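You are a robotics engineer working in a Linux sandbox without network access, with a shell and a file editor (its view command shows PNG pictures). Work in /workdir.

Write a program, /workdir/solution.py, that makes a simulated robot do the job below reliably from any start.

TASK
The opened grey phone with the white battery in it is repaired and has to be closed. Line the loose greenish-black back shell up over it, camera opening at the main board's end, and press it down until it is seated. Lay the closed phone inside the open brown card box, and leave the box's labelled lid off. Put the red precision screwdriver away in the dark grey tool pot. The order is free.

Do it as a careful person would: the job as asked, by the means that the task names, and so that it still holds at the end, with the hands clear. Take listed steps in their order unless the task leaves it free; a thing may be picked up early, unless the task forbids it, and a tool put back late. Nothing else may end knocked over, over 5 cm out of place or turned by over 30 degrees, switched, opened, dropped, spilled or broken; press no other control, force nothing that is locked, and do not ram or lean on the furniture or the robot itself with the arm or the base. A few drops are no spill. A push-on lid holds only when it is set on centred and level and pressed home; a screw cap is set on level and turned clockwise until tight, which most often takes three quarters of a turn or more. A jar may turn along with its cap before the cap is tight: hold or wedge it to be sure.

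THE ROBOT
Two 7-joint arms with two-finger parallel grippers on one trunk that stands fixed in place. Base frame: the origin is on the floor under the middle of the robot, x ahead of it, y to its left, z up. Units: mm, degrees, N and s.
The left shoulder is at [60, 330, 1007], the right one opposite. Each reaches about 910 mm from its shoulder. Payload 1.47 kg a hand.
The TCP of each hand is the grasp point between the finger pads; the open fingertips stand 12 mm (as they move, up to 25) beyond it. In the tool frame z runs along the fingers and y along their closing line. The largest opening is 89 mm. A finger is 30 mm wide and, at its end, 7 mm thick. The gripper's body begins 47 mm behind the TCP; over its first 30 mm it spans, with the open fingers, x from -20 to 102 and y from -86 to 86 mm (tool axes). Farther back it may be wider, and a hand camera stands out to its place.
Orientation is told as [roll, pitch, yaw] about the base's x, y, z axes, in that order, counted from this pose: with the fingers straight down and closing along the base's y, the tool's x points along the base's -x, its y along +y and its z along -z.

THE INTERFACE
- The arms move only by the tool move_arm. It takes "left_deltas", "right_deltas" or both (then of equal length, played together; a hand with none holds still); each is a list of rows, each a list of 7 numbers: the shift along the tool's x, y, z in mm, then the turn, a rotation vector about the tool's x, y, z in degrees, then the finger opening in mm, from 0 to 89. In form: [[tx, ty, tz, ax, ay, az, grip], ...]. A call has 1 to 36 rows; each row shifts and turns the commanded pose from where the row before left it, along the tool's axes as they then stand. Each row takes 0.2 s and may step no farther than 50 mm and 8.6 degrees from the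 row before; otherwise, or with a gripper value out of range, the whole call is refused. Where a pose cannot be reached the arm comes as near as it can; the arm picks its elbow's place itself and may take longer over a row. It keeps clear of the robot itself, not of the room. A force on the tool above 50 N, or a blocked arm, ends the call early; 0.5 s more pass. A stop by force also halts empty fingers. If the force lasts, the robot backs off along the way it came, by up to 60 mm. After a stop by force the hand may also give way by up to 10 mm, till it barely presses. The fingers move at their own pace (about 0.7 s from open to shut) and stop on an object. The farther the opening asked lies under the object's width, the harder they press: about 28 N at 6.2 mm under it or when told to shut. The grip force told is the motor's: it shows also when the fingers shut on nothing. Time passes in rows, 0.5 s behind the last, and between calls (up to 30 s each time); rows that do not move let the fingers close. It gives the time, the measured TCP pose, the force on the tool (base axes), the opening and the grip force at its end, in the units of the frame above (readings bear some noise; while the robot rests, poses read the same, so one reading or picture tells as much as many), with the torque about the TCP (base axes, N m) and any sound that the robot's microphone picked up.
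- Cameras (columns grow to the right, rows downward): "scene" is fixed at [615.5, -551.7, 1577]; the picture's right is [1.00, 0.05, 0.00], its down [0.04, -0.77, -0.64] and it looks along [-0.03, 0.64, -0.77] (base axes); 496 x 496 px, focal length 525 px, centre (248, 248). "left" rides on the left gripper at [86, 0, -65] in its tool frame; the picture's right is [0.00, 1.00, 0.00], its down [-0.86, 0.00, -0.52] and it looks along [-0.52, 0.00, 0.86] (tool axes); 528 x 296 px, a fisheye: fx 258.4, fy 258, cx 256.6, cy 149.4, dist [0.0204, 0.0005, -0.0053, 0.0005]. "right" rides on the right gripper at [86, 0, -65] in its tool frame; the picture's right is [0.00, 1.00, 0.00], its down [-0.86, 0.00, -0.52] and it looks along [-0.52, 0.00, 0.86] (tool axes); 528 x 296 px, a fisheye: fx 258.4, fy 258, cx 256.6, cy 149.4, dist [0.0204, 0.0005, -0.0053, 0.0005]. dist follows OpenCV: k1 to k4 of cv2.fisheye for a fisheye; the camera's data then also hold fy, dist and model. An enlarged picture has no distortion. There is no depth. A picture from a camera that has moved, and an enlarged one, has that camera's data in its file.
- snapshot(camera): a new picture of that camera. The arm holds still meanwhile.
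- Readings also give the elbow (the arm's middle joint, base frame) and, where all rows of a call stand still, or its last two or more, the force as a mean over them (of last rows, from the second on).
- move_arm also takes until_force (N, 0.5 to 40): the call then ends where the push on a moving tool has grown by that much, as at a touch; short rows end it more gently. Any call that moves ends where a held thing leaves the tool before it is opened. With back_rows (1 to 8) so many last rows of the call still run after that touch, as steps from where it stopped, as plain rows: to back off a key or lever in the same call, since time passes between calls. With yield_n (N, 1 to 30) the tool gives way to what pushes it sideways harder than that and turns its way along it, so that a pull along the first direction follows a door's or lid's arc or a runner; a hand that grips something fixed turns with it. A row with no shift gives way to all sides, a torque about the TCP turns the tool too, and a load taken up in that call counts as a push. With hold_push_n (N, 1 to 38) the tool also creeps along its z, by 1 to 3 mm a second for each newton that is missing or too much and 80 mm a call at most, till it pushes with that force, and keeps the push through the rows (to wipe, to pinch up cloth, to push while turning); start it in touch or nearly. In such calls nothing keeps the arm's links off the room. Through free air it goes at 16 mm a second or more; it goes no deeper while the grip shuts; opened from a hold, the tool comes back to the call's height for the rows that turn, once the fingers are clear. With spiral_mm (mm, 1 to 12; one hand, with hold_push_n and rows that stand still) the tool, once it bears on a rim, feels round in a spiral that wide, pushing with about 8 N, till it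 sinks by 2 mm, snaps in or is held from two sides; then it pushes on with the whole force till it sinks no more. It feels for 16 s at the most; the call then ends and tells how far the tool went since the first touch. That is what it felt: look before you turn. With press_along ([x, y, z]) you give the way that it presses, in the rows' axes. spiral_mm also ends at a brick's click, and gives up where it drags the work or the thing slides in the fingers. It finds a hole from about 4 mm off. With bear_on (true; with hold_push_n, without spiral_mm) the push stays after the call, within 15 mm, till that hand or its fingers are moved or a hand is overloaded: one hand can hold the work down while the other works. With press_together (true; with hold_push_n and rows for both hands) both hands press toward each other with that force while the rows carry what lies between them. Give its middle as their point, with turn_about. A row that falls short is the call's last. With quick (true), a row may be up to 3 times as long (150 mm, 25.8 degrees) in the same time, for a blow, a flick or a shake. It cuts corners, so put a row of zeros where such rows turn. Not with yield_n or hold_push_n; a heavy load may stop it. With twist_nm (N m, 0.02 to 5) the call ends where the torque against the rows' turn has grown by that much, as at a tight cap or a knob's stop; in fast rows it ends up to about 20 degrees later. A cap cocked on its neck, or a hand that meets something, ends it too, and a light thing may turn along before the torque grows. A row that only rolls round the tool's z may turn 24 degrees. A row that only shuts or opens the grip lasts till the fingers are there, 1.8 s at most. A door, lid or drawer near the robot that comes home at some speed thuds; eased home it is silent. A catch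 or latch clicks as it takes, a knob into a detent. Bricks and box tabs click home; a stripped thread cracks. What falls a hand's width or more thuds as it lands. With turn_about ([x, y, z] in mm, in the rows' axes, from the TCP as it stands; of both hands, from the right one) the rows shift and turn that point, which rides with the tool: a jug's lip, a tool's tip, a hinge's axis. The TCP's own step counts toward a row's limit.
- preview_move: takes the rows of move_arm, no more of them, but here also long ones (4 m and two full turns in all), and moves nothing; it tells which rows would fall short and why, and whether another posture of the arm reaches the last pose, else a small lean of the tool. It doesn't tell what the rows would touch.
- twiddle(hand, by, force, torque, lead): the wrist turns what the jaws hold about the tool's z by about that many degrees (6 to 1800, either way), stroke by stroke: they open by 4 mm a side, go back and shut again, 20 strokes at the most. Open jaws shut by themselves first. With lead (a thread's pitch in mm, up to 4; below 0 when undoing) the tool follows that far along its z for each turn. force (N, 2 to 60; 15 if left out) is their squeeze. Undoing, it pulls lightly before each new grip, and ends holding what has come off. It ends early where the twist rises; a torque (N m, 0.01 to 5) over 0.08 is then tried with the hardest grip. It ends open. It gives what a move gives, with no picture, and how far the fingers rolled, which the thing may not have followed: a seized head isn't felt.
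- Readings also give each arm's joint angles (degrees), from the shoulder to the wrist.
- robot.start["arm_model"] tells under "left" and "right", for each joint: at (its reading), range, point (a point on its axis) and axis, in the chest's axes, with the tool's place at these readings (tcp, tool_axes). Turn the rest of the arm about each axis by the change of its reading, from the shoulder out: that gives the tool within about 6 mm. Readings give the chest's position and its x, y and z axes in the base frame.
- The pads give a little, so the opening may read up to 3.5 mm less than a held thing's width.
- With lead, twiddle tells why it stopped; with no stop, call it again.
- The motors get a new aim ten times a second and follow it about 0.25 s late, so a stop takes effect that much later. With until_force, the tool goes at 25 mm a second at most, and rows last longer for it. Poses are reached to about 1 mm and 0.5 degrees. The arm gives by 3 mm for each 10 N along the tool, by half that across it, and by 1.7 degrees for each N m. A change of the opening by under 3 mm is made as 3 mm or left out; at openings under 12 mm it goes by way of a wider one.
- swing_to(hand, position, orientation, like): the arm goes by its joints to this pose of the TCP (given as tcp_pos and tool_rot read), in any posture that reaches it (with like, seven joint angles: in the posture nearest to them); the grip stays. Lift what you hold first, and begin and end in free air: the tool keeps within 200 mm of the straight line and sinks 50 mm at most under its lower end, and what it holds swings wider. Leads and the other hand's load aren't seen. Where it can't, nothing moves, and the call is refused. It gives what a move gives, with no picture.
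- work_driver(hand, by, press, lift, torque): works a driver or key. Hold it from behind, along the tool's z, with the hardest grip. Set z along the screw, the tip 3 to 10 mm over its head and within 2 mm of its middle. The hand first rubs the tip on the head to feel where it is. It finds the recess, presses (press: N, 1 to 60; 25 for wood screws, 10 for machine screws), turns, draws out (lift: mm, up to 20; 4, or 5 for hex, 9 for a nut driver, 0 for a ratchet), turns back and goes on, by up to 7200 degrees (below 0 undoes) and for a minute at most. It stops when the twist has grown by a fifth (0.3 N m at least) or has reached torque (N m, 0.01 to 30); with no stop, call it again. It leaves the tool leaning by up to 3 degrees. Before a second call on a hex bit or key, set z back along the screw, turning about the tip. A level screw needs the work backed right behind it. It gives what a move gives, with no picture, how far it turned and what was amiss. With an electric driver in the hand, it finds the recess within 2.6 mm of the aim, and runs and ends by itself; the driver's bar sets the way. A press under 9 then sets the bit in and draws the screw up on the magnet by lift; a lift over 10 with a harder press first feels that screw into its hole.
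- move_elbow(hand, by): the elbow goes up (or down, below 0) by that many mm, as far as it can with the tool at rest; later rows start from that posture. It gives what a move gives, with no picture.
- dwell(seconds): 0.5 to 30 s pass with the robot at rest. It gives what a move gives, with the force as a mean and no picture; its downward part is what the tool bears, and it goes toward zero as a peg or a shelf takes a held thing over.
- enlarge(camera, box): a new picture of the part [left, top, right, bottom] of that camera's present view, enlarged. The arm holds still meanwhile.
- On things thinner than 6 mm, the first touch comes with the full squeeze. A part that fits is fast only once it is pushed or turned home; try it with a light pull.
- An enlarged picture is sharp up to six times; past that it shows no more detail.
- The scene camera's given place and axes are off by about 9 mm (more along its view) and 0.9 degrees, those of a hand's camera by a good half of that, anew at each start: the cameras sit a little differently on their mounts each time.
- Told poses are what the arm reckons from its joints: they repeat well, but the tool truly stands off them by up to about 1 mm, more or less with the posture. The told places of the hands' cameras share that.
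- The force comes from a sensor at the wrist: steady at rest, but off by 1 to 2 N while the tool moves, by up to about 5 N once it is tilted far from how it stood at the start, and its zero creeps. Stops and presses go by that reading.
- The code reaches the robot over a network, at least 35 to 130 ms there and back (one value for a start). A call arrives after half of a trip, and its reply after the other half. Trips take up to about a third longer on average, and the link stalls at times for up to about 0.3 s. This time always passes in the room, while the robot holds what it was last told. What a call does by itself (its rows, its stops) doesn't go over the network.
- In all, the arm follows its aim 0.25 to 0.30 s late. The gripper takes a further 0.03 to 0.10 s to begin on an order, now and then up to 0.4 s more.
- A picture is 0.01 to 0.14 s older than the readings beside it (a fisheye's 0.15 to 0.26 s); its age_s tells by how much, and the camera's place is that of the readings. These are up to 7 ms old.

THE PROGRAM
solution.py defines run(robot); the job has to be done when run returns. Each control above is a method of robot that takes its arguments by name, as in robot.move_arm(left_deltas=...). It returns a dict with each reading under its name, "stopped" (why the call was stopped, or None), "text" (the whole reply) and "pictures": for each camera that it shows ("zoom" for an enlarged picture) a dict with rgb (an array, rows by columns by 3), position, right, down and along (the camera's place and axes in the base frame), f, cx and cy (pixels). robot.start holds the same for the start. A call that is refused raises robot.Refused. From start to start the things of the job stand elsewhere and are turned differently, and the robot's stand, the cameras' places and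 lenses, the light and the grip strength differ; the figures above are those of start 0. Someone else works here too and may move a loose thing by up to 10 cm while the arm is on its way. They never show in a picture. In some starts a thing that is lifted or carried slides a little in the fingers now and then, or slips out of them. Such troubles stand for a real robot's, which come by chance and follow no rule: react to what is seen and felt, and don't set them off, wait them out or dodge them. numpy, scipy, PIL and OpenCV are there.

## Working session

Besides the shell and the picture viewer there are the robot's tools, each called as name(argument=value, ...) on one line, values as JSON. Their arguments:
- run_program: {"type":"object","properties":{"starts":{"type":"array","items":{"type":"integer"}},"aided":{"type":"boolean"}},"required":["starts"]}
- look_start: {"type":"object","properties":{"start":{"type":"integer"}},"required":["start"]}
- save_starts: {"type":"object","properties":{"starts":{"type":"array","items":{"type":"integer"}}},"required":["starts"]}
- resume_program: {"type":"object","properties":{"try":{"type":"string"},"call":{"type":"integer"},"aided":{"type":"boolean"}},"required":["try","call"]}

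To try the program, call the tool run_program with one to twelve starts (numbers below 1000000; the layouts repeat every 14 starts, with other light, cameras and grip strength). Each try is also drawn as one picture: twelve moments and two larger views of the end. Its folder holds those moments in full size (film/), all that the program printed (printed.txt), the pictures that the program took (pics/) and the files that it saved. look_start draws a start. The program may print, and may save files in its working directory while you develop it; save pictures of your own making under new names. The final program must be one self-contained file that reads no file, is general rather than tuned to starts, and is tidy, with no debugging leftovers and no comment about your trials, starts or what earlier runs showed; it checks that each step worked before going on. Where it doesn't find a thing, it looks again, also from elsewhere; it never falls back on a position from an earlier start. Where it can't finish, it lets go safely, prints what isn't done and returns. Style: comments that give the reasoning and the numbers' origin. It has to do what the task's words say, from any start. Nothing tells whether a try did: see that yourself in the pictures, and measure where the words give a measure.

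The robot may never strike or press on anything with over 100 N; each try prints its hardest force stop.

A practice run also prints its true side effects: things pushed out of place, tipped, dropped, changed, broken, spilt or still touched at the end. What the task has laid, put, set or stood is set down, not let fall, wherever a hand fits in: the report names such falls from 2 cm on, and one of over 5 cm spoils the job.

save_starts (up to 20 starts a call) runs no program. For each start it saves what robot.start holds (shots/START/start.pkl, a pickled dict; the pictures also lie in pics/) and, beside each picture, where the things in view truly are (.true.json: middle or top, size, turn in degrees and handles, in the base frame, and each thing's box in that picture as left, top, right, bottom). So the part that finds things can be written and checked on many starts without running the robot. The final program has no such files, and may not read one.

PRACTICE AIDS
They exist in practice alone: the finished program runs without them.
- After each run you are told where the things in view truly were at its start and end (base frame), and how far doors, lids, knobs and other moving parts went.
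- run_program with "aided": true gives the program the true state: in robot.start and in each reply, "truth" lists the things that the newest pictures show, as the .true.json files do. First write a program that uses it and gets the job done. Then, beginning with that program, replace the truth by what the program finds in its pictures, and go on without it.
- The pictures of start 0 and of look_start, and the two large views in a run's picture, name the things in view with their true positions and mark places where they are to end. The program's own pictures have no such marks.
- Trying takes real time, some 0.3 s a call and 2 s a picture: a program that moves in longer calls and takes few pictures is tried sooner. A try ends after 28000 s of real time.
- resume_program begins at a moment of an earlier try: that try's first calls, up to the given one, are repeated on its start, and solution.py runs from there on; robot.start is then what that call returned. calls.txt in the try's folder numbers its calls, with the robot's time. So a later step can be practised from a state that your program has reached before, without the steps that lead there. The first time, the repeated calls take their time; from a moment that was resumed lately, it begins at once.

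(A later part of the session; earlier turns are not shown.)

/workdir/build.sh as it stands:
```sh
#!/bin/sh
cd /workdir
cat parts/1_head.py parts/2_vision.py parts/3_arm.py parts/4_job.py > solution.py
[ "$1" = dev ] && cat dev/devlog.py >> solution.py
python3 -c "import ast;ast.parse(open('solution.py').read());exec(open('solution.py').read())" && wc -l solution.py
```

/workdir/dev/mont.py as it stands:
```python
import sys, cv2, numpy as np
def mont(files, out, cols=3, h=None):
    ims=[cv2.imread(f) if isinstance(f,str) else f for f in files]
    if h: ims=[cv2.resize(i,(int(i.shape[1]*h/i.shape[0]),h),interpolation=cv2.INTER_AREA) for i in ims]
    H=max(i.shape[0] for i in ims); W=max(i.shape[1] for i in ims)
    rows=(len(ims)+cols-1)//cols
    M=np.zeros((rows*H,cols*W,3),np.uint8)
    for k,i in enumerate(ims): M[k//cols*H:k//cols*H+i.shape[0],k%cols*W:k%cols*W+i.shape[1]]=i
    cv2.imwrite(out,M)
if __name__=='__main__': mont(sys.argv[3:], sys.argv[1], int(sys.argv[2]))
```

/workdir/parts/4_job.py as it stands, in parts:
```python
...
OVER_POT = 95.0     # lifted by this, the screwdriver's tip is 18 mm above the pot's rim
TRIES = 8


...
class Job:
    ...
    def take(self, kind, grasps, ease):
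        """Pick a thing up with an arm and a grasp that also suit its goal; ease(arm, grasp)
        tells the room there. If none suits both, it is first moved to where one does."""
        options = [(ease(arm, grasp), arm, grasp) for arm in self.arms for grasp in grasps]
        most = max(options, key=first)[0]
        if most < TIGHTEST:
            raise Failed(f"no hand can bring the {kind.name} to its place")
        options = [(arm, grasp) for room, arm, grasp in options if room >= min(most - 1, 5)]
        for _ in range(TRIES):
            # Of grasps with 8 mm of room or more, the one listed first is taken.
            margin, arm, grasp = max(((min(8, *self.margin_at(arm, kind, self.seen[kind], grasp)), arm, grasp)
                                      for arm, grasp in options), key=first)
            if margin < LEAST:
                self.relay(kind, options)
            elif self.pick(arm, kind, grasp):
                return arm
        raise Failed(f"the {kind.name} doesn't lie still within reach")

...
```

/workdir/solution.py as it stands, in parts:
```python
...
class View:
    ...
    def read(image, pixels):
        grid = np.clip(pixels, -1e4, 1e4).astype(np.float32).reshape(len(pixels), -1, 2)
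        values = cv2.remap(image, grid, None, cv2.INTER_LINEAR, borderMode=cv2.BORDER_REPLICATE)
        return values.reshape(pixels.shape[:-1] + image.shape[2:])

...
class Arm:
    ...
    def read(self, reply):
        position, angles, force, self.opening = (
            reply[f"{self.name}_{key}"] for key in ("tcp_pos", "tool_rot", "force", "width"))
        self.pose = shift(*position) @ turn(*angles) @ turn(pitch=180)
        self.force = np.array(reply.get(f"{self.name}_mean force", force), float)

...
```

run_program(starts=[64,65,66,59,57,70,74,77], aided=true)

```text
start 64: the program ran to its end; ended at 336 s after 165 calls; force stops 0; side effects: none; picture: runs/024_start64/film.png
truly, at the start (base frame, mm): opened grey phone middle [765.0, -79.0, 753.0], turned -90.0 degrees; brown card job box top [548.0, 266.0, 752.0], turned 1.0 degrees; red precision screwdriver middle [594.0, -121.0, 754.0], turned 0.0 degrees; grey tool pot middle [905.0, 324.0, 790.0], turned -13.0 degrees; brown card job box middle [548.0, 266.0, 767.0], turned 1.0 degrees; blue bottle cap middle [788.0, 329.0, 1061.0], turned -50.0 degrees; brown card job box lid middle [580.0, 450.0, 758.0], turned -90.0 degrees; large water bottle middle [788.0, 329.0, 907.0], turned -50.0 degrees
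truly, at the end (base frame, mm): opened grey phone middle [551.0, 266.0, 757.0], turned -88.0 degrees; brown card job box top [548.0, 267.0, 752.0], turned 0.0 degrees; red precision screwdriver middle [909.0, 322.0, 796.0], turned -18.0 degrees; grey tool pot middle [906.0, 322.0, 790.0], turned -12.0 degrees; brown card job box lid middle [580.0, 450.0, 758.0], turned -90.0 degrees; blue bottle cap middle [788.0, 329.0, 1061.0], turned -50.0 degrees; loudspeaker module middle [488.0, 244.0, 758.0], turned -88.0 degrees; white phone battery middle [537.0, 265.0, 759.0], turned -88.0 degrees; black back shell middle [551.0, 266.0, 759.0], turned -88.0 degrees; brown card job box middle [548.0, 267.0, 767.0], turned 0.0 degrees; large water bottle middle [788.0, 329.0, 907.0], turned -50.0 degrees
truly, parts that move: grey phone power key slides from 0 (shut) to 1 (open) mm: -0 at the start, -0 to -0 on the way, -0 at the end; black phone power key slides from 0 (shut) to 1 (open) mm: -0 at the start, -0 to -0 on the way, -0 at the end; blue phone power key slides from 0 (shut) to 1 (open) mm: -0 at the start, -0 to -0 on the way, -0 at the end; watch bracelet end turns from 0 (shut) to 100 (open) degrees: -0 at the start, -0 to -0 on the way, -0 at the end; clear swing hood turns from 0 (shut) to 72 (open) degrees: -0 at the start, -0 to -0 on the way, -0 at the end
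Trouble (close the phone): the opened phone is no longer where it was seen. Done: close the phone. Done: lay the closed phone in the box. Done: put the screwdriver in the pot. | 53 pics 589 s real

start 65: the program ran to its end; ended at 364 s after 169 calls; force stops 0; side effects: none; picture: runs/024_start65/film.png
truly, at the start (base frame, mm): opened grey phone middle [815.0, -79.0, 753.0], turned -90.0 degrees; brown card job box top [685.0, 171.0, 752.0], turned 78.0 degrees; red precision screwdriver middle [644.0, -121.0, 754.0], turned 0.0 degrees; grey tool pot middle [918.0, 175.0, 790.0], turned -92.0 degrees; blue bottle cap middle [838.0, 329.0, 1061.0], turned -50.0 degrees; brown card job box middle [685.0, 171.0, 767.0], turned 78.0 degrees
truly, at the end (base frame, mm): opened grey phone middle [686.0, 174.0, 757.0], turned -12.0 degrees; brown card job box top [685.0, 170.0, 752.0], turned 79.0 degrees; red precision screwdriver middle [921.0, 171.0, 796.0], turned 99.0 degrees; grey tool pot middle [919.0, 175.0, 790.0], turned -92.0 degrees; brown card job box lid middle [630.0, 450.0, 758.0], turned -90.0 degrees; blue bottle cap middle [838.0, 329.0, 1061.0], turned -50.0 degrees
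truly, parts that move: grey phone power key slides from 0 (shut) to 1 (open) mm: -0 at the start, -0 to -0 on the way, -0 at the end; black phone power key slides from 0 (shut) to 1 (open) mm: -0 at the start, -0 to -0 on the way, -0 at the end; blue phone power key slides from 0 (shut) to 1 (open) mm: -0 at the start, -0 to -0 on the way, -0 at the end; watch bracelet end turns from 0 (shut) to 100 (open) degrees: -0 at the start, -0 to -0 on the way, -0 at the end; clear swing hood turns from 0 (shut) to 72 (open) degrees: -0 at the start, -0 to -0 on the way, -0 at the end
Trouble (close the phone): the back shell is no longer where it was seen. Done: close the phone. Trouble (lay the closed phone in the box): the right hand has no room at its goal. Done: lay the closed phone in the box. Trouble (put the screwdriver in the pot): no hand can bring the screwdriver to its place. Done: put the screwdriver in the pot. | 48 pics 616 s real

start 66: the program ran to its end; ended at 331 s after 172 calls; force stops 0; side effects: none; picture: runs/024_start66/film.png
truly, at the start (base frame, mm): opened grey phone middle [765.0, -79.0, 753.0], turned -90.0 degrees; brown card job box top [635.0, 72.0, 752.0], turned 41.0 degrees; red precision screwdriver middle [594.0, -121.0, 754.0], turned 0.0 degrees; grey tool pot middle [903.0, 297.0, 790.0], turned 76.0 degrees
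truly, at the end (base frame, mm): opened grey phone middle [636.0, 74.0, 757.0], turned -49.0 degrees; brown card job box top [634.0, 72.0, 752.0], turned 41.0 degrees; red precision screwdriver middle [900.0, 275.0, 803.0], turned 86.0 degrees; grey tool pot middle [904.0, 296.0, 790.0], turned 76.0 degrees; brown card job box lid middle [580.0, 450.0, 758.0], turned -90.0 degrees; blue bottle cap middle [788.0, 329.0, 1061.0], turned -50.0 degrees; large water bottle middle [788.0, 329.0, 907.0], turned -50.0 degrees
truly, parts that move: grey phone power key slides from 0 (shut) to 1 (open) mm: -0 at the start, -0 to -0 on the way, -0 at the end; black phone power key slides from 0 (shut) to 1 (open) mm: -0 at the start, -0 to -0 on the way, -0 at the end; blue phone power key slides from 0 (shut) to 1 (open) mm: -0 at the start, -0 to -0 on the way, -0 at the end; watch bracelet end turns from 0 (shut) to 100 (open) degrees: -0 at the start, -0 to -0 on the way, -0 at the end; clear swing hood turns from 0 (shut) to 72 (open) degrees: -0 at the start, -0 to -0 on the way, -0 at the end
Trouble (close the phone): the opened phone is no longer where it was seen. Done: close the phone. Done: lay the closed phone in the box. Done: put the screwdriver in the pot. | 58 pics 581 s real

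start 59: the program ran to its end; ended at 365 s after 170 calls; force stops 0; side effects: none; picture: runs/024_start59/film.png
truly, at the start (base frame, mm): opened grey phone middle [765.0, -79.0, 753.0], turned -90.0 degrees; brown card job box top [609.0, 73.0, 752.0], turned -136.0 degrees; red precision screwdriver middle [594.0, -121.0, 754.0], turned 0.0 degrees; grey tool pot middle [869.0, 178.0, 790.0], turned 83.0 degrees; brown card job box middle [609.0, 73.0, 767.0], turned -136.0 degrees
truly, at the end (base frame, mm): opened grey phone middle [611.0, 73.0, 757.0], turned -46.0 degrees; brown card job box top [609.0, 72.0, 752.0], turned -136.0 degrees; red precision screwdriver middle [867.0, 170.0, 796.0], turned -79.0 degrees; grey tool pot middle [869.0, 178.0, 790.0], turned 83.0 degrees; brown card job box lid middle [580.0, 450.0, 758.0], turned -90.0 degrees; blue bottle cap middle [788.0, 329.0, 1061.0], turned -50.0 degrees; large water bottle middle [788.0, 329.0, 907.0], turned -50.0 degrees
truly, parts that move: grey phone power key slides from 0 (shut) to 1 (open) mm: -0 at the start, -0 to -0 on the way, -0 at the end; blue phone power key slides from 0 (shut) to 1 (open) mm: -0 at the start, -0 to -0 on the way, -0 at the end; watch bracelet end turns from 0 (shut) to 100 (open) degrees: -0 at the start, -0 to -0 on the way, -0 at the end; black phone power key slides from 0 (shut) to 1 (open) mm: -0 at the start, -0 to -0 on the way, -0 at the end; clear swing hood turns from 0 (shut) to 72 (open) degrees: -0 at the start, -0 to -0 on the way, -0 at the end
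Trouble (close the phone): the back shell is no longer where it was seen. Done: close the phone. Done: lay the closed phone in the box. Trouble (put the screwdriver in the pot): the pot is no longer where it was seen. Done: put the screwdriver in the pot. | 51 pics 623 s real

start 57: the program ran to its end; ended at 404 s after 180 calls; force stops 0; side effects: none; picture: runs/024_start57/film.png
truly, at the start (base frame, mm): opened grey phone middle [815.0, -29.0, 753.0], turned -90.0 degrees; brown card job box top [671.0, 194.0, 752.0], turned 76.0 degrees; red precision screwdriver middle [644.0, -71.0, 754.0], turned 0.0 degrees; grey tool pot middle [845.0, 226.0, 790.0], turned -53.0 degrees
truly, at the end (base frame, mm): opened grey phone middle [671.0, 196.0, 757.0], turned -16.0 degrees; brown card job box top [672.0, 193.0, 752.0], turned 76.0 degrees; red precision screwdriver middle [849.0, 230.0, 796.0], turned -141.0 degrees; grey tool pot middle [846.0, 226.0, 790.0], turned -53.0 degrees; brown card job box lid middle [630.0, 500.0, 758.0], turned -90.0 degrees; blue bottle cap middle [838.0, 379.0, 1061.0], turned -50.0 degrees
truly, parts that move: grey phone power key slides from 0 (shut) to 1 (open) mm: -0 at the start, -0 to -0 on the way, -0 at the end; black phone power key slides from 0 (shut) to 1 (open) mm: -0 at the start, -0 to -0 on the way, -0 at the end; clear swing hood turns from 0 (shut) to 72 (open) degrees: -0 at the start, -0 to -0 on the way, -0 at the end
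Trouble (close the phone): the back shell is no longer where it was seen. Done: close the phone. Trouble (lay the closed phone in the box): the closed phone has left the fingers. Done: lay the closed phone in the box. Trouble (put the screwdriver in the pot): the screwdriver has left the fingers. Done: put the screwdriver in the pot. | 49 pics 665 s real

start 70: the program ran to its end; ended at 404 s after 197 calls; force stops 0; side effects: none; picture: runs/024_start70/film.png
truly, at the start (base frame, mm): opened grey phone middle [765.0, -129.0, 753.0], turned -90.0 degrees; brown card job box top [511.0, 153.0, 752.0], turned 84.0 degrees; red precision screwdriver middle [594.0, -171.0, 754.0], turned 0.0 degrees; grey tool pot middle [874.0, 151.0, 790.0], turned 39.0 degrees; brown card job box middle [511.0, 153.0, 767.0], turned 84.0 degrees; black back shell middle [640.0, -270.0, 754.0], turned -90.0 degrees; loudspeaker module middle [701.0, -149.0, 755.0], turned -90.0 degrees; white phone battery middle [751.0, -129.0, 755.0], turned -90.0 degrees; blue bottle cap middle [788.0, 279.0, 1061.0], turned -50.0 degrees
truly, at the end (base frame, mm): opened grey phone middle [512.0, 156.0, 757.0], turned -6.0 degrees; brown card job box top [511.0, 152.0, 752.0], turned 84.0 degrees; red precision screwdriver middle [873.0, 144.0, 796.0], turned -169.0 degrees; grey tool pot middle [874.0, 151.0, 790.0], turned 39.0 degrees; brown card job box lid middle [580.0, 400.0, 758.0], turned -90.0 degrees; blue bottle cap middle [788.0, 279.0, 1061.0], turned -50.0 degrees
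truly, parts that move: grey phone power key slides from 0 (shut) to 1 (open) mm: -0 at the start, -0 to -0 on the way, -0 at the end; clear swing hood turns from 0 (shut) to 72 (open) degrees: -0 at the start, -0 to -0 on the way, -0 at the end; watch bracelet end turns from 0 (shut) to 100 (open) degrees: -0 at the start, -0 to -0 on the way, -0 at the end; black phone power key slides from 0 (shut) to 1 (open) mm: -0 at the start, -0 to -0 on the way, -0 at the end
Trouble (close the phone): the opened phone is no longer where it was seen. Done: close the phone. Done: lay the closed phone in the box. Trouble (put the screwdriver in the pot): the screwdriver doesn't go down into the pot. Done: put the screwdriver in the pot. | 59 pics 692 s real

start 74: the program ran to its end; ended at 322 s after 179 calls; force stops 0; side effects: none; picture: runs/024_start74/film.png
truly, at the start (base frame, mm): opened grey phone middle [765.0, -129.0, 753.0], turned -90.0 degrees; brown card job box top [514.0, 94.0, 752.0], turned 84.0 degrees; red precision screwdriver middle [594.0, -171.0, 754.0], turned 0.0 degrees; grey tool pot middle [762.0, 96.0, 790.0], turned 156.0 degrees; black back shell middle [640.0, -270.0, 754.0], turned -90.0 degrees; brown card job box middle [514.0, 94.0, 767.0], turned 84.0 degrees; loudspeaker module middle [701.0, -149.0, 755.0], turned -90.0 degrees
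truly, at the end (base frame, mm): opened grey phone middle [516.0, 97.0, 757.0], turned -7.0 degrees; brown card job box top [515.0, 93.0, 752.0], turned 84.0 degrees; red precision screwdriver middle [766.0, 89.0, 796.0], turned -95.0 degrees; grey tool pot middle [762.0, 96.0, 790.0], turned 156.0 degrees; brown card job box lid middle [580.0, 400.0, 758.0], turned -90.0 degrees; blue bottle cap middle [788.0, 279.0, 1061.0], turned -50.0 degrees
truly, parts that move: grey phone power key slides from 0 (shut) to 1 (open) mm: -0 at the start, -0 to -0 on the way, -0 at the end; black phone power key slides from 0 (shut) to 1 (open) mm: -0 at the start, -0 to -0 on the way, -0 at the end; clear swing hood turns from 0 (shut) to 72 (open) degrees: -0 at the start, -0 to -0 on the way, -0 at the end
Trouble (close the phone): the back shell has left the fingers. Trouble (close the phone): the back shell has left the fingers. Done: close the phone. Done: lay the closed phone in the box. Done: put the screwdriver in the pot. | 66 pics 570 s real

start 77: the program ran to its end; ended at 430 s after 221 calls; force stops 0; side effects: none; picture: runs/024_start77/film.png
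truly, at the start (base frame, mm): opened grey phone middle [765.0, -129.0, 753.0], turned -90.0 degrees; brown card job box top [555.0, 185.0, 752.0], turned -96.0 degrees; red precision screwdriver middle [594.0, -171.0, 754.0], turned 0.0 degrees; grey tool pot middle [822.0, 124.0, 790.0], turned 20.0 degrees; black back shell middle [640.0, -270.0, 754.0], turned -90.0 degrees; brown card job box middle [555.0, 185.0, 767.0], turned -96.0 degrees; loudspeaker module middle [701.0, -149.0, 755.0], turned -90.0 degrees; blue bottle cap middle [788.0, 279.0, 1061.0], turned -50.0 degrees
truly, at the end (base frame, mm): opened grey phone middle [556.0, 187.0, 757.0], turned -5.0 degrees; brown card job box top [555.0, 185.0, 752.0], turned -96.0 degrees; red precision screwdriver middle [822.0, 128.0, 796.0], turned -61.0 degrees; grey tool pot middle [823.0, 125.0, 790.0], turned 20.0 degrees; brown card job box lid middle [580.0, 400.0, 758.0], turned -90.0 degrees; blue bottle cap middle [788.0, 279.0, 1061.0], turned -50.0 degrees; black main board middle [561.0, 237.0, 759.0], turned -5.0 degrees
truly, parts that move: grey phone power key slides from 0 (shut) to 1 (open) mm: -0 at the start, -0 to -0 on the way, -0 at the end; black phone power key slides from 0 (shut) to 1 (open) mm: -0 at the start, -0 to -0 on the way, -0 at the end; clear swing hood turns from 0 (shut) to 72 (open) degrees: -0 at the start, -0 to -0 on the way, -0 at the end
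Done: close the phone. Trouble (lay the closed phone in the box): can't line the closed phone up with the box. Done: lay the closed phone in the box. Trouble (put the screwdriver in the pot): the screwdriver has left the fingers. Done: put the screwdriver in the pot. | 69 pics 771 s real
```

```bash
cd /workdir && grep -v " judge " runs/024_start70/log.txt | grep -B22 -A3 "doesn't go down" | cut -c1-170; echo ------; grep -B34 -A2 "can't line" runs/024_start77/log.txt | cut -c1-170
```

```text
235 MOVED screwdriver -55 17 y3
235 MOVED pot -50 7 y-19
235 PICK screwdriver right
235  #123 travel r [ 543. -201.  823.   -0.  -20.  -83.] n 17 m 15 top 1083 
243  v41 find screwdriver 0.84 c0.92 (591.3 -173.2 749.7 y94.8 t0)  T[594, -171, 754] y0.0 t88 z[745.0, 762.0]
243 picked False
243 PICK screwdriver right
243  #127 travel r [ 596. -216.  822.   -0.  -20.  -86.] n 2 m 15 top 823 
253   #132 touch off [ 0.   0.8  0.3  0.1 -0.2  0.1] z 778.7 stopped
254  v44 fit screwdriver 0.71 (593.2 -172.3 749.7 y94.0 t0)  T[594, -171, 754] y0.0 t88 z[745.0, 762.0]
256   #135 grip 9.9 tips z 750.4 Fz 0.6
258 picked True
258  #136 travel r [732.  73. 941. -32.  69.  78.] n 40 m 15 top 941 overbox 0
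268    joints [-117.  -50.  135.   87.  141.   36. -129.]
268   swing 2
268  v47 find pot 0.79 c0.99 (875.9 150.0 749.3 y0.0 t0)  T[874, 151, 790] y39.0 t0 z[750.0, 830.0]
268  #142 travel r [751. 101. 936.  51.  70. -40.] n 26 m 15 top 941 overbox 0
276    joints [-113.  -80.  113.   48.  170.  -11.  -85.]
276   swing 2
276  #145 travel r [839. 122. 935.  56.  71. -45.] n 4 m -2 top 936 overbox 0
280    joints [-137.  -99.   79.   24.   58.    9.   63.]
286   #148 touch off [-4.1 -2.2 25.7 -0.6 -0.1  0.7] z 865.8 NO TOUCH
Trouble (put the screwdriver in the pot): the screwdriver doesn't go down into the pot.
288  #149 travel r [ 596. -217.  804.   -0.  -20.  -86.] n 42 m 4 top 933 overbox 0
300    joints [-118.  -62.  104.  105.   81.   84.   47.]
304   #153 touch off [ 0.3 -0.5  0.4 -0.2  0.   0.1] z 779.1 stopped
------
160  v30 judge box 0.83 c0.81 (551.8 148.0 748.5 y83.8 t0)  T[555, 185, 767] y-96.0 t0 z[750.0, 784.0]
160  #85 travel r [550. 132. 839.  -0.  21.  84.] n 5 m 11 top 839 
165  v31 hold 0.87 d [-0.6 -0.   0.4] [-0.2 -0.8  0.3] (552.2 150.9 785.5 y84.3 t11)  T[552, 152, 792] y-6.0 t10 z[775.0, 809.0]
165  v31 fit box 0.50 (551.5 147.7 748.1 y83.8 t0)  T[555, 185, 767] y-96.0 t0 z[750.0, 784.0]
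167  #89 travel r [540.  34. 839.  -0.  21.  84.] n 4 m 12 top 839 
168  v32 hold 0.92 d [ 0.5  0.1 -0.5] [-0.   0.8 -0.3] (541.4 52.8 809.8 y83.5 t13)  T[541, 53, 817] y-6.0 t11 z[799.0, 835.0]
168  v32 judge box 0.83 c0.81 (551.9 148.0 748.3 y83.9 t0)  T[555, 185, 767] y-96.0 t0 z[750.0, 784.0]
168  #91 travel r [551. 132. 839.   0.  21.  84.] n 4 m 11 top 839 
173  v33 hold 0.85 d [-0.5 -0.1  0.3] [ 0.4 -0.7  0.4] (552.0 151.0 785.0 y84.3 t11)  T[551, 152, 792] y-6.0 t10 z[775.0, 809.0]
173  v33 fit box 0.50 (551.5 147.8 748.0 y83.9 t0)  T[555, 185, 767] y-96.0 t0 z[750.0, 784.0]
174  #95 travel r [540.  34. 838.  -0.  21.  84.] n 4 m 12 top 839 
176  v34 hold 0.91 d [ 0.6  0.1 -0.3] [-0.3  0.8 -0.4] (541.6 52.5 809.3 y83.7 t13)  T[541, 53, 817] y-6.0 t11 z[799.0, 835.0]
176  v34 judge box 0.77 c0.81 (551.6 148.0 748.5 y83.9 t0)  T[555, 185, 767] y-96.0 t0 z[750.0, 784.0]
176  #97 travel r [550. 132. 839.  -0.  21.  84.] n 4 m 10 top 839 
181  v35 hold 0.88 d [-0.6 -0.1  0.4] [ 0.  -0.8  0.3] (552.1 151.1 785.5 y84.1 t11)  T[552, 152, 792] y-6.0 t10 z[775.0, 809.0]
181  v35 fit box 0.48 (551.7 147.8 748.4 y83.8 t0)  T[555, 185, 767] y-96.0 t0 z[750.0, 784.0]
182  #101 travel r [540.  34. 839.  -0.  21.  84.] n 4 m 12 top 839 
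184  v36 hold 0.91 d [ 0.5  0.1 -0.4] [-0.3  0.7 -0.3] (541.2 52.5 809.5 y83.6 t13)  T[541, 53, 817] y-6.0 t11 z[799.0, 834.0]
184  v36 judge box 0.80 c0.81 (551.8 148.0 748.4 y83.9 t0)  T[555, 185, 767] y-96.0 t0 z[750.0, 784.0]
184  #103 travel r [550. 132. 839.   0.  21.  84.] n 4 m 10 top 839 
189  v37 hold 0.88 d [-0.5 -0.1  0.4] [ 0.4 -0.6  0.3] (552.5 151.5 785.7 y84.3 t11)  T[552, 152, 792] y-6.0 t10 z[775.0, 809.0]
189  v37 fit box 0.43 (551.6 147.9 748.1 y83.9 t0)  T[555, 185, 767] y-96.0 t0 z[750.0, 784.0]
190  #107 travel r [540.  34. 839.  -0.  21.  84.] n 4 m 12 top 839 
192  v38 hold 0.91 d [ 0.3  0.1 -0.4] [-0.3  0.5 -0.3] (540.9 52.3 810.5 y83.4 t12)  T[541, 53, 818] y-6.0 t11 z[800.0, 835.0]
192  v38 judge box 0.79 c0.81 (551.9 147.9 748.4 y83.8 t0)  T[555, 185, 767] y-96.0 t0 z[750.0, 784.0]
192  #109 travel r [551. 132. 839.   0.  21.  84.] n 4 m 11 top 839 
196  v39 hold 0.86 d [-0.3  0.   0.4] [ 0.4 -0.4  0.2] (552.9 151.2 785.6 y84.2 t12)  T[552, 152, 792] y-6.0 t10 z[775.0, 810.0]
196  v39 fit box 0.51 (551.7 148.2 748.3 y83.8 t0)  T[555, 185, 767] y-96.0 t0 z[750.0, 784.0]
198  #113 travel r [540.  33. 838.  -0.  21.  84.] n 4 m 12 top 839 
200  v40 hold 0.93 d [ 0.4 -0.  -0.4] [-0.4  0.6 -0.2] (541.7 52.6 809.7 y83.7 t13)  T[542, 53, 817] y-6.0 t11 z[799.0, 835.0]
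200  v40 judge box 0.81 c0.81 (551.6 148.1 748.5 y83.8 t0)  T[555, 185, 767] y-96.0 t0 z[750.0, 784.0]
200  #115 travel r [550. 132. 839.   0.  21.  84.] n 4 m 10 top 839 
204  v41 hold 0.88 d [-0.5 -0.   0.3] [ 0.2 -0.6  0.3] (552.4 151.7 785.3 y84.1 t11)  T[552, 152, 792] y-6.0 t10 z[775.0, 809.0]
204  v41 fit box 0.48 (551.9 148.1 748.0 y83.8 t0)  T[555, 185, 767] y-96.0 t0 z[750.0, 784.0]
Trouble (lay the closed phone in the box): can't line the closed phone up with the box.
207  #120 travel r [ 742. -129.  798.   -0.   33.    0.] n 15 m 14 top 839 
216   #123 touch off [-0.1  0.7  0.   0.   0.1 -0.1] z 773.4 stopped
```

```bash
cd /workdir && for f in runs/022_*/log.txt runs/024_*/log.txt; do n=${f#*start}; n=${n%/*}; echo "${f:5:3} $n L$((n%14)) $(grep -B3 -m1 ' red ' $f | head -0) $(grep -B12 -m1 ' red ' $f | grep -E 'travel|joints' | tail -4 | head -2 | sed 's/.*travel//; s/ top.*//' | tr -s ' ' | tr '\n' ' ')"; done; python3 dev/mont.py /tmp/m.png 2 runs/024_start77/v32.jpg runs/024_start77/v33.jpg
```

```text
022 39 L11   r [782. 158. 943. 10. 70. 11.] n 4 m 13 176 joints [ 54. 70. -39. 60. 5. -8. 38.] 
022 40 L12   r [692. 136. 948. 0. 50. 36.] n 4 m 15 168 joints [ 21. 42. 17. 84. -46. 8. 35.] 
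022 41 L13   r [745. 204. 943. 11. 69. 14.] n 4 m 14 172 joints [ 57. 68. -40. 61. -9. -9. 52.] 
022 42 L0   l [868. 151. 953. -0. 48. -8.] n 4 m 13 244 joints [ 24. 51. -17. 69. 17. 14. -4.] 
022 43 L1   l [840. 228. 949. -0. 50. -8.] n 4 m 14 214 joints [ 27. 44. -22. 82. 55. 9. -41.] 
022 44 L2   l [846. 155. 949. -0. 50. -12.] n 5 m 15 364 joints [ 43. 54. -42. 74. 72. 20. -43.] 
022 45 L3   l [862. 180. 949. -0. 50. -12.] n 4 m 15 210 joints [ 27. 50. -22. 73. 48. 13. -34.] 
022 46 L4   r [757. 91. 949. -0. 48. 32.] n 4 m 14 180 joints [ 21. 47. 12. 74. -23. 12. 15.] 
022 47 L5   r [747. 128. 947. -0. 48. 32.] n 4 m 15 227 joints [ 19. 52. 22. 68. -42. 17. 28.] 
022 48 L6   r [747. 195. 949. -11. 68. 54.] n 7 m 15 181 joints [ 28. 62. 11. 62. -22. -13. 6.] 
022 50 L8   l [898. 284. 942. 32. 69. 10.] n 4 m 4 287 joints [ 36. 80. -67. 48. -6. 36. 71.] 
022 52 L10   l [892. 261. 946. 12. 70. 25.] n 4 m 12 209 joints [ 41. 75. -64. 58. -9. 26. 76.] 
024 57 L1   l [829. 231. 946. -0. 59. -8.] n 4 m 15 386 joints [ 3. 41. 12. 92. 32. -15. -36.] 
024 59 L3   l [862. 180. 947. -0. 52. -12.] n 4 m 14 347 joints [ 32. 52. -28. 72. 62. 14. -43.] 
024 64 L8   l [896. 282. 933. 58. 60. -17.] n 4 m 4 319 joints [ 17. 68. -7. 42. -79. 54. 78.] 
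024 65 L9   l [904. 178. 948. -0. 59. -12.] n 4 m 15 346 joints [ 20. 59. -12. 60. 48. 5. -39.] 
024 66 L10   l [892. 261. 945. 12. 70. 25.] n 4 m 12 311 joints [ 44. 83. -76. 59. 16. 26. 63.] 
024 70 L0   l [867. 152. 947. -0. 52. -8.] n 4 m 15 385 joints [ 20. 49. -10. 74. 4. 6. 5.] 
024 74 L4   r [757. 92. 948. -0. 50. 32.] n 4 m 15 303 joints [-110. -72. 106. 70. 101. 40. -46.] 
024 77 L7   r [804. 111. 947. 0. 64. 32.] n 4 m 15 411 joints [ 14. 66. 25. 52. -76. 4. 52.] 
```

View /tmp/m.png

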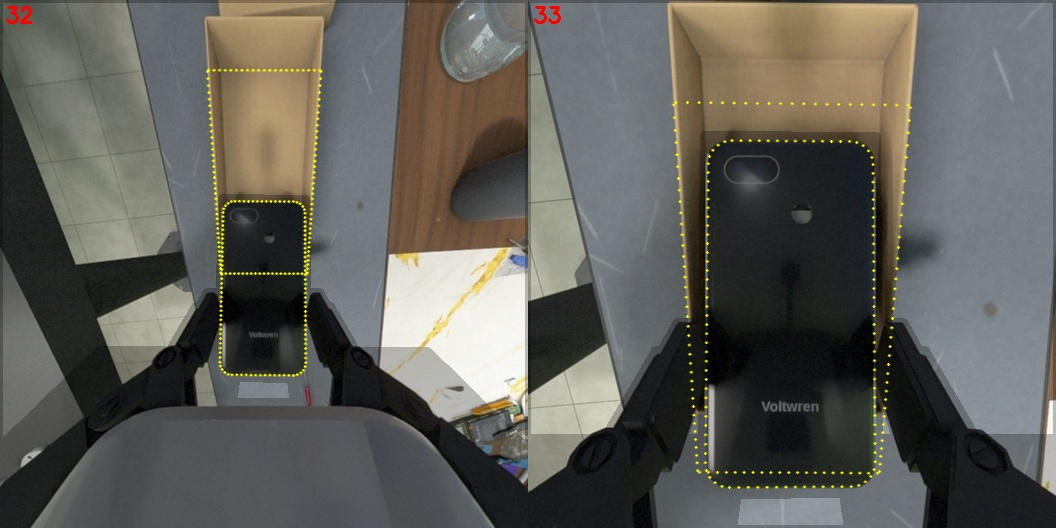

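```bash
cd /workdir && python3 - <<'E'
def sub(f,a,b):
    s=open(f).read(); assert s.count(a)==1,(f,a,s.count(a)); open(f,'w').write(s.replace(a,b))
J='parts/4_job.py'
sub(J,"TRIES = 8\n","TRIES = 10          # for each step; slips come by chance, so several in a row are no sign of a fault\nLOOKS = 3           # sightings that may disagree before the step is begun anew\n")
sub(J,"        for _ in range(TRIES):\n            # Of the stations","        for _ in range(LOOKS):\n            # Of the stations")
sub(J,"        for _ in range(TRIES):\n            self.measure_swing","        for _ in range(LOOKS):\n            self.measure_swing")
sub(J,"        for _ in range(TRIES):\n            # Of grasps","        for _ in range(2 * LOOKS):      # it may have to be taken twice\n            # Of grasps")
E
./build.sh; python3 -m pyflakes solution.py 2>&1 | head; python3 - <<'E'
import ast,re,collections
s=open('/workdir/solution.py').read(); t=ast.parse(s)
names=[n.name for n in ast.walk(t) if isinstance(n,(ast.FunctionDef,ast.ClassDef))]+[x.id for n in t.body if isinstance(n,ast.Assign) for tg in n.targets for x in ast.walk(tg) if isinstance(x,ast.Name)]
print([n for n in names if len(re.findall(r'\b'+n+r'\b',s))<2])
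print(max(len(l) for l in s.split('\n')), [i+1 for i,l in enumerate(s.split('\n')) if len(l)>120])
print([l for l in s.split('\n') if re.search(r'trial|truth|aided|debug|earlier|layout|start \d',l)])
E
grep -n -B3 "^# -----" solution.py | head -40; sed -n '/^def run/,$p' solution.py
```

```text
1294 solution.py
python3.13: No module named pyflakes
['run']
120 []
[]
21-    """A step did not work; the text tells what was seen or felt."""
22-
23-
24:# ---------------------------------------------------------------- poses
--
93-    return np.sqrt(55 ** 2 - (opening / 2 - 9) ** 2) - 30
94-
95-
96:# ---------------------------------------------------------------- what things look like
--
226-PEDESTAL = corners([-90, 90], [-90, 90], [0, 700])      # the robot's own black column (base frame)
227-
228-
229:# ---------------------------------------------------------------- finding them in pictures
--
448-        return middle if scores.max() > 0.4 else None
449-
450-
451:# ---------------------------------------------------------------- the room and the arms
--
708-            self.mount, self.calibrated = inverse(pose) @ self.pose @ self.mount, True
709-
710-
711:# ---------------------------------------------------------------- the job
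def run(robot):
    job = Job(robot)
    # Each step is due as long as its thing lies loose.
    steps = {SHELL: ("close the phone", job.close_phone),
             CLOSED: ("lay the closed phone in the box", job.box_phone),
             DRIVER: ("put the screwdriver in the pot", job.stow_driver)}
    failures = dict.fromkeys(steps, 0)
    while due := [kind for kind in steps if kind in job.loose and failures[kind] < TRIES]:
        name, step = steps[due[0]]
        try:
            step()
            print(f"Done: {name}.")
        except job.troubles as trouble:
            print(f"Trouble ({name}): {trouble}.")
            failures[due[0]] += 1
            job.clear_away()
    job.clear_away()
    for kind, (name, _) in steps.items():
        if kind in job.loose or kind is CLOSED and SHELL in job.loose:
            print(f"Not done, or not seen to be done: {name}.")
```

```bash
cd /workdir && cp solution.py final_v5.py && rm -rf parts_v5 && cp -r parts parts_v5
```

```text
(no output)
```

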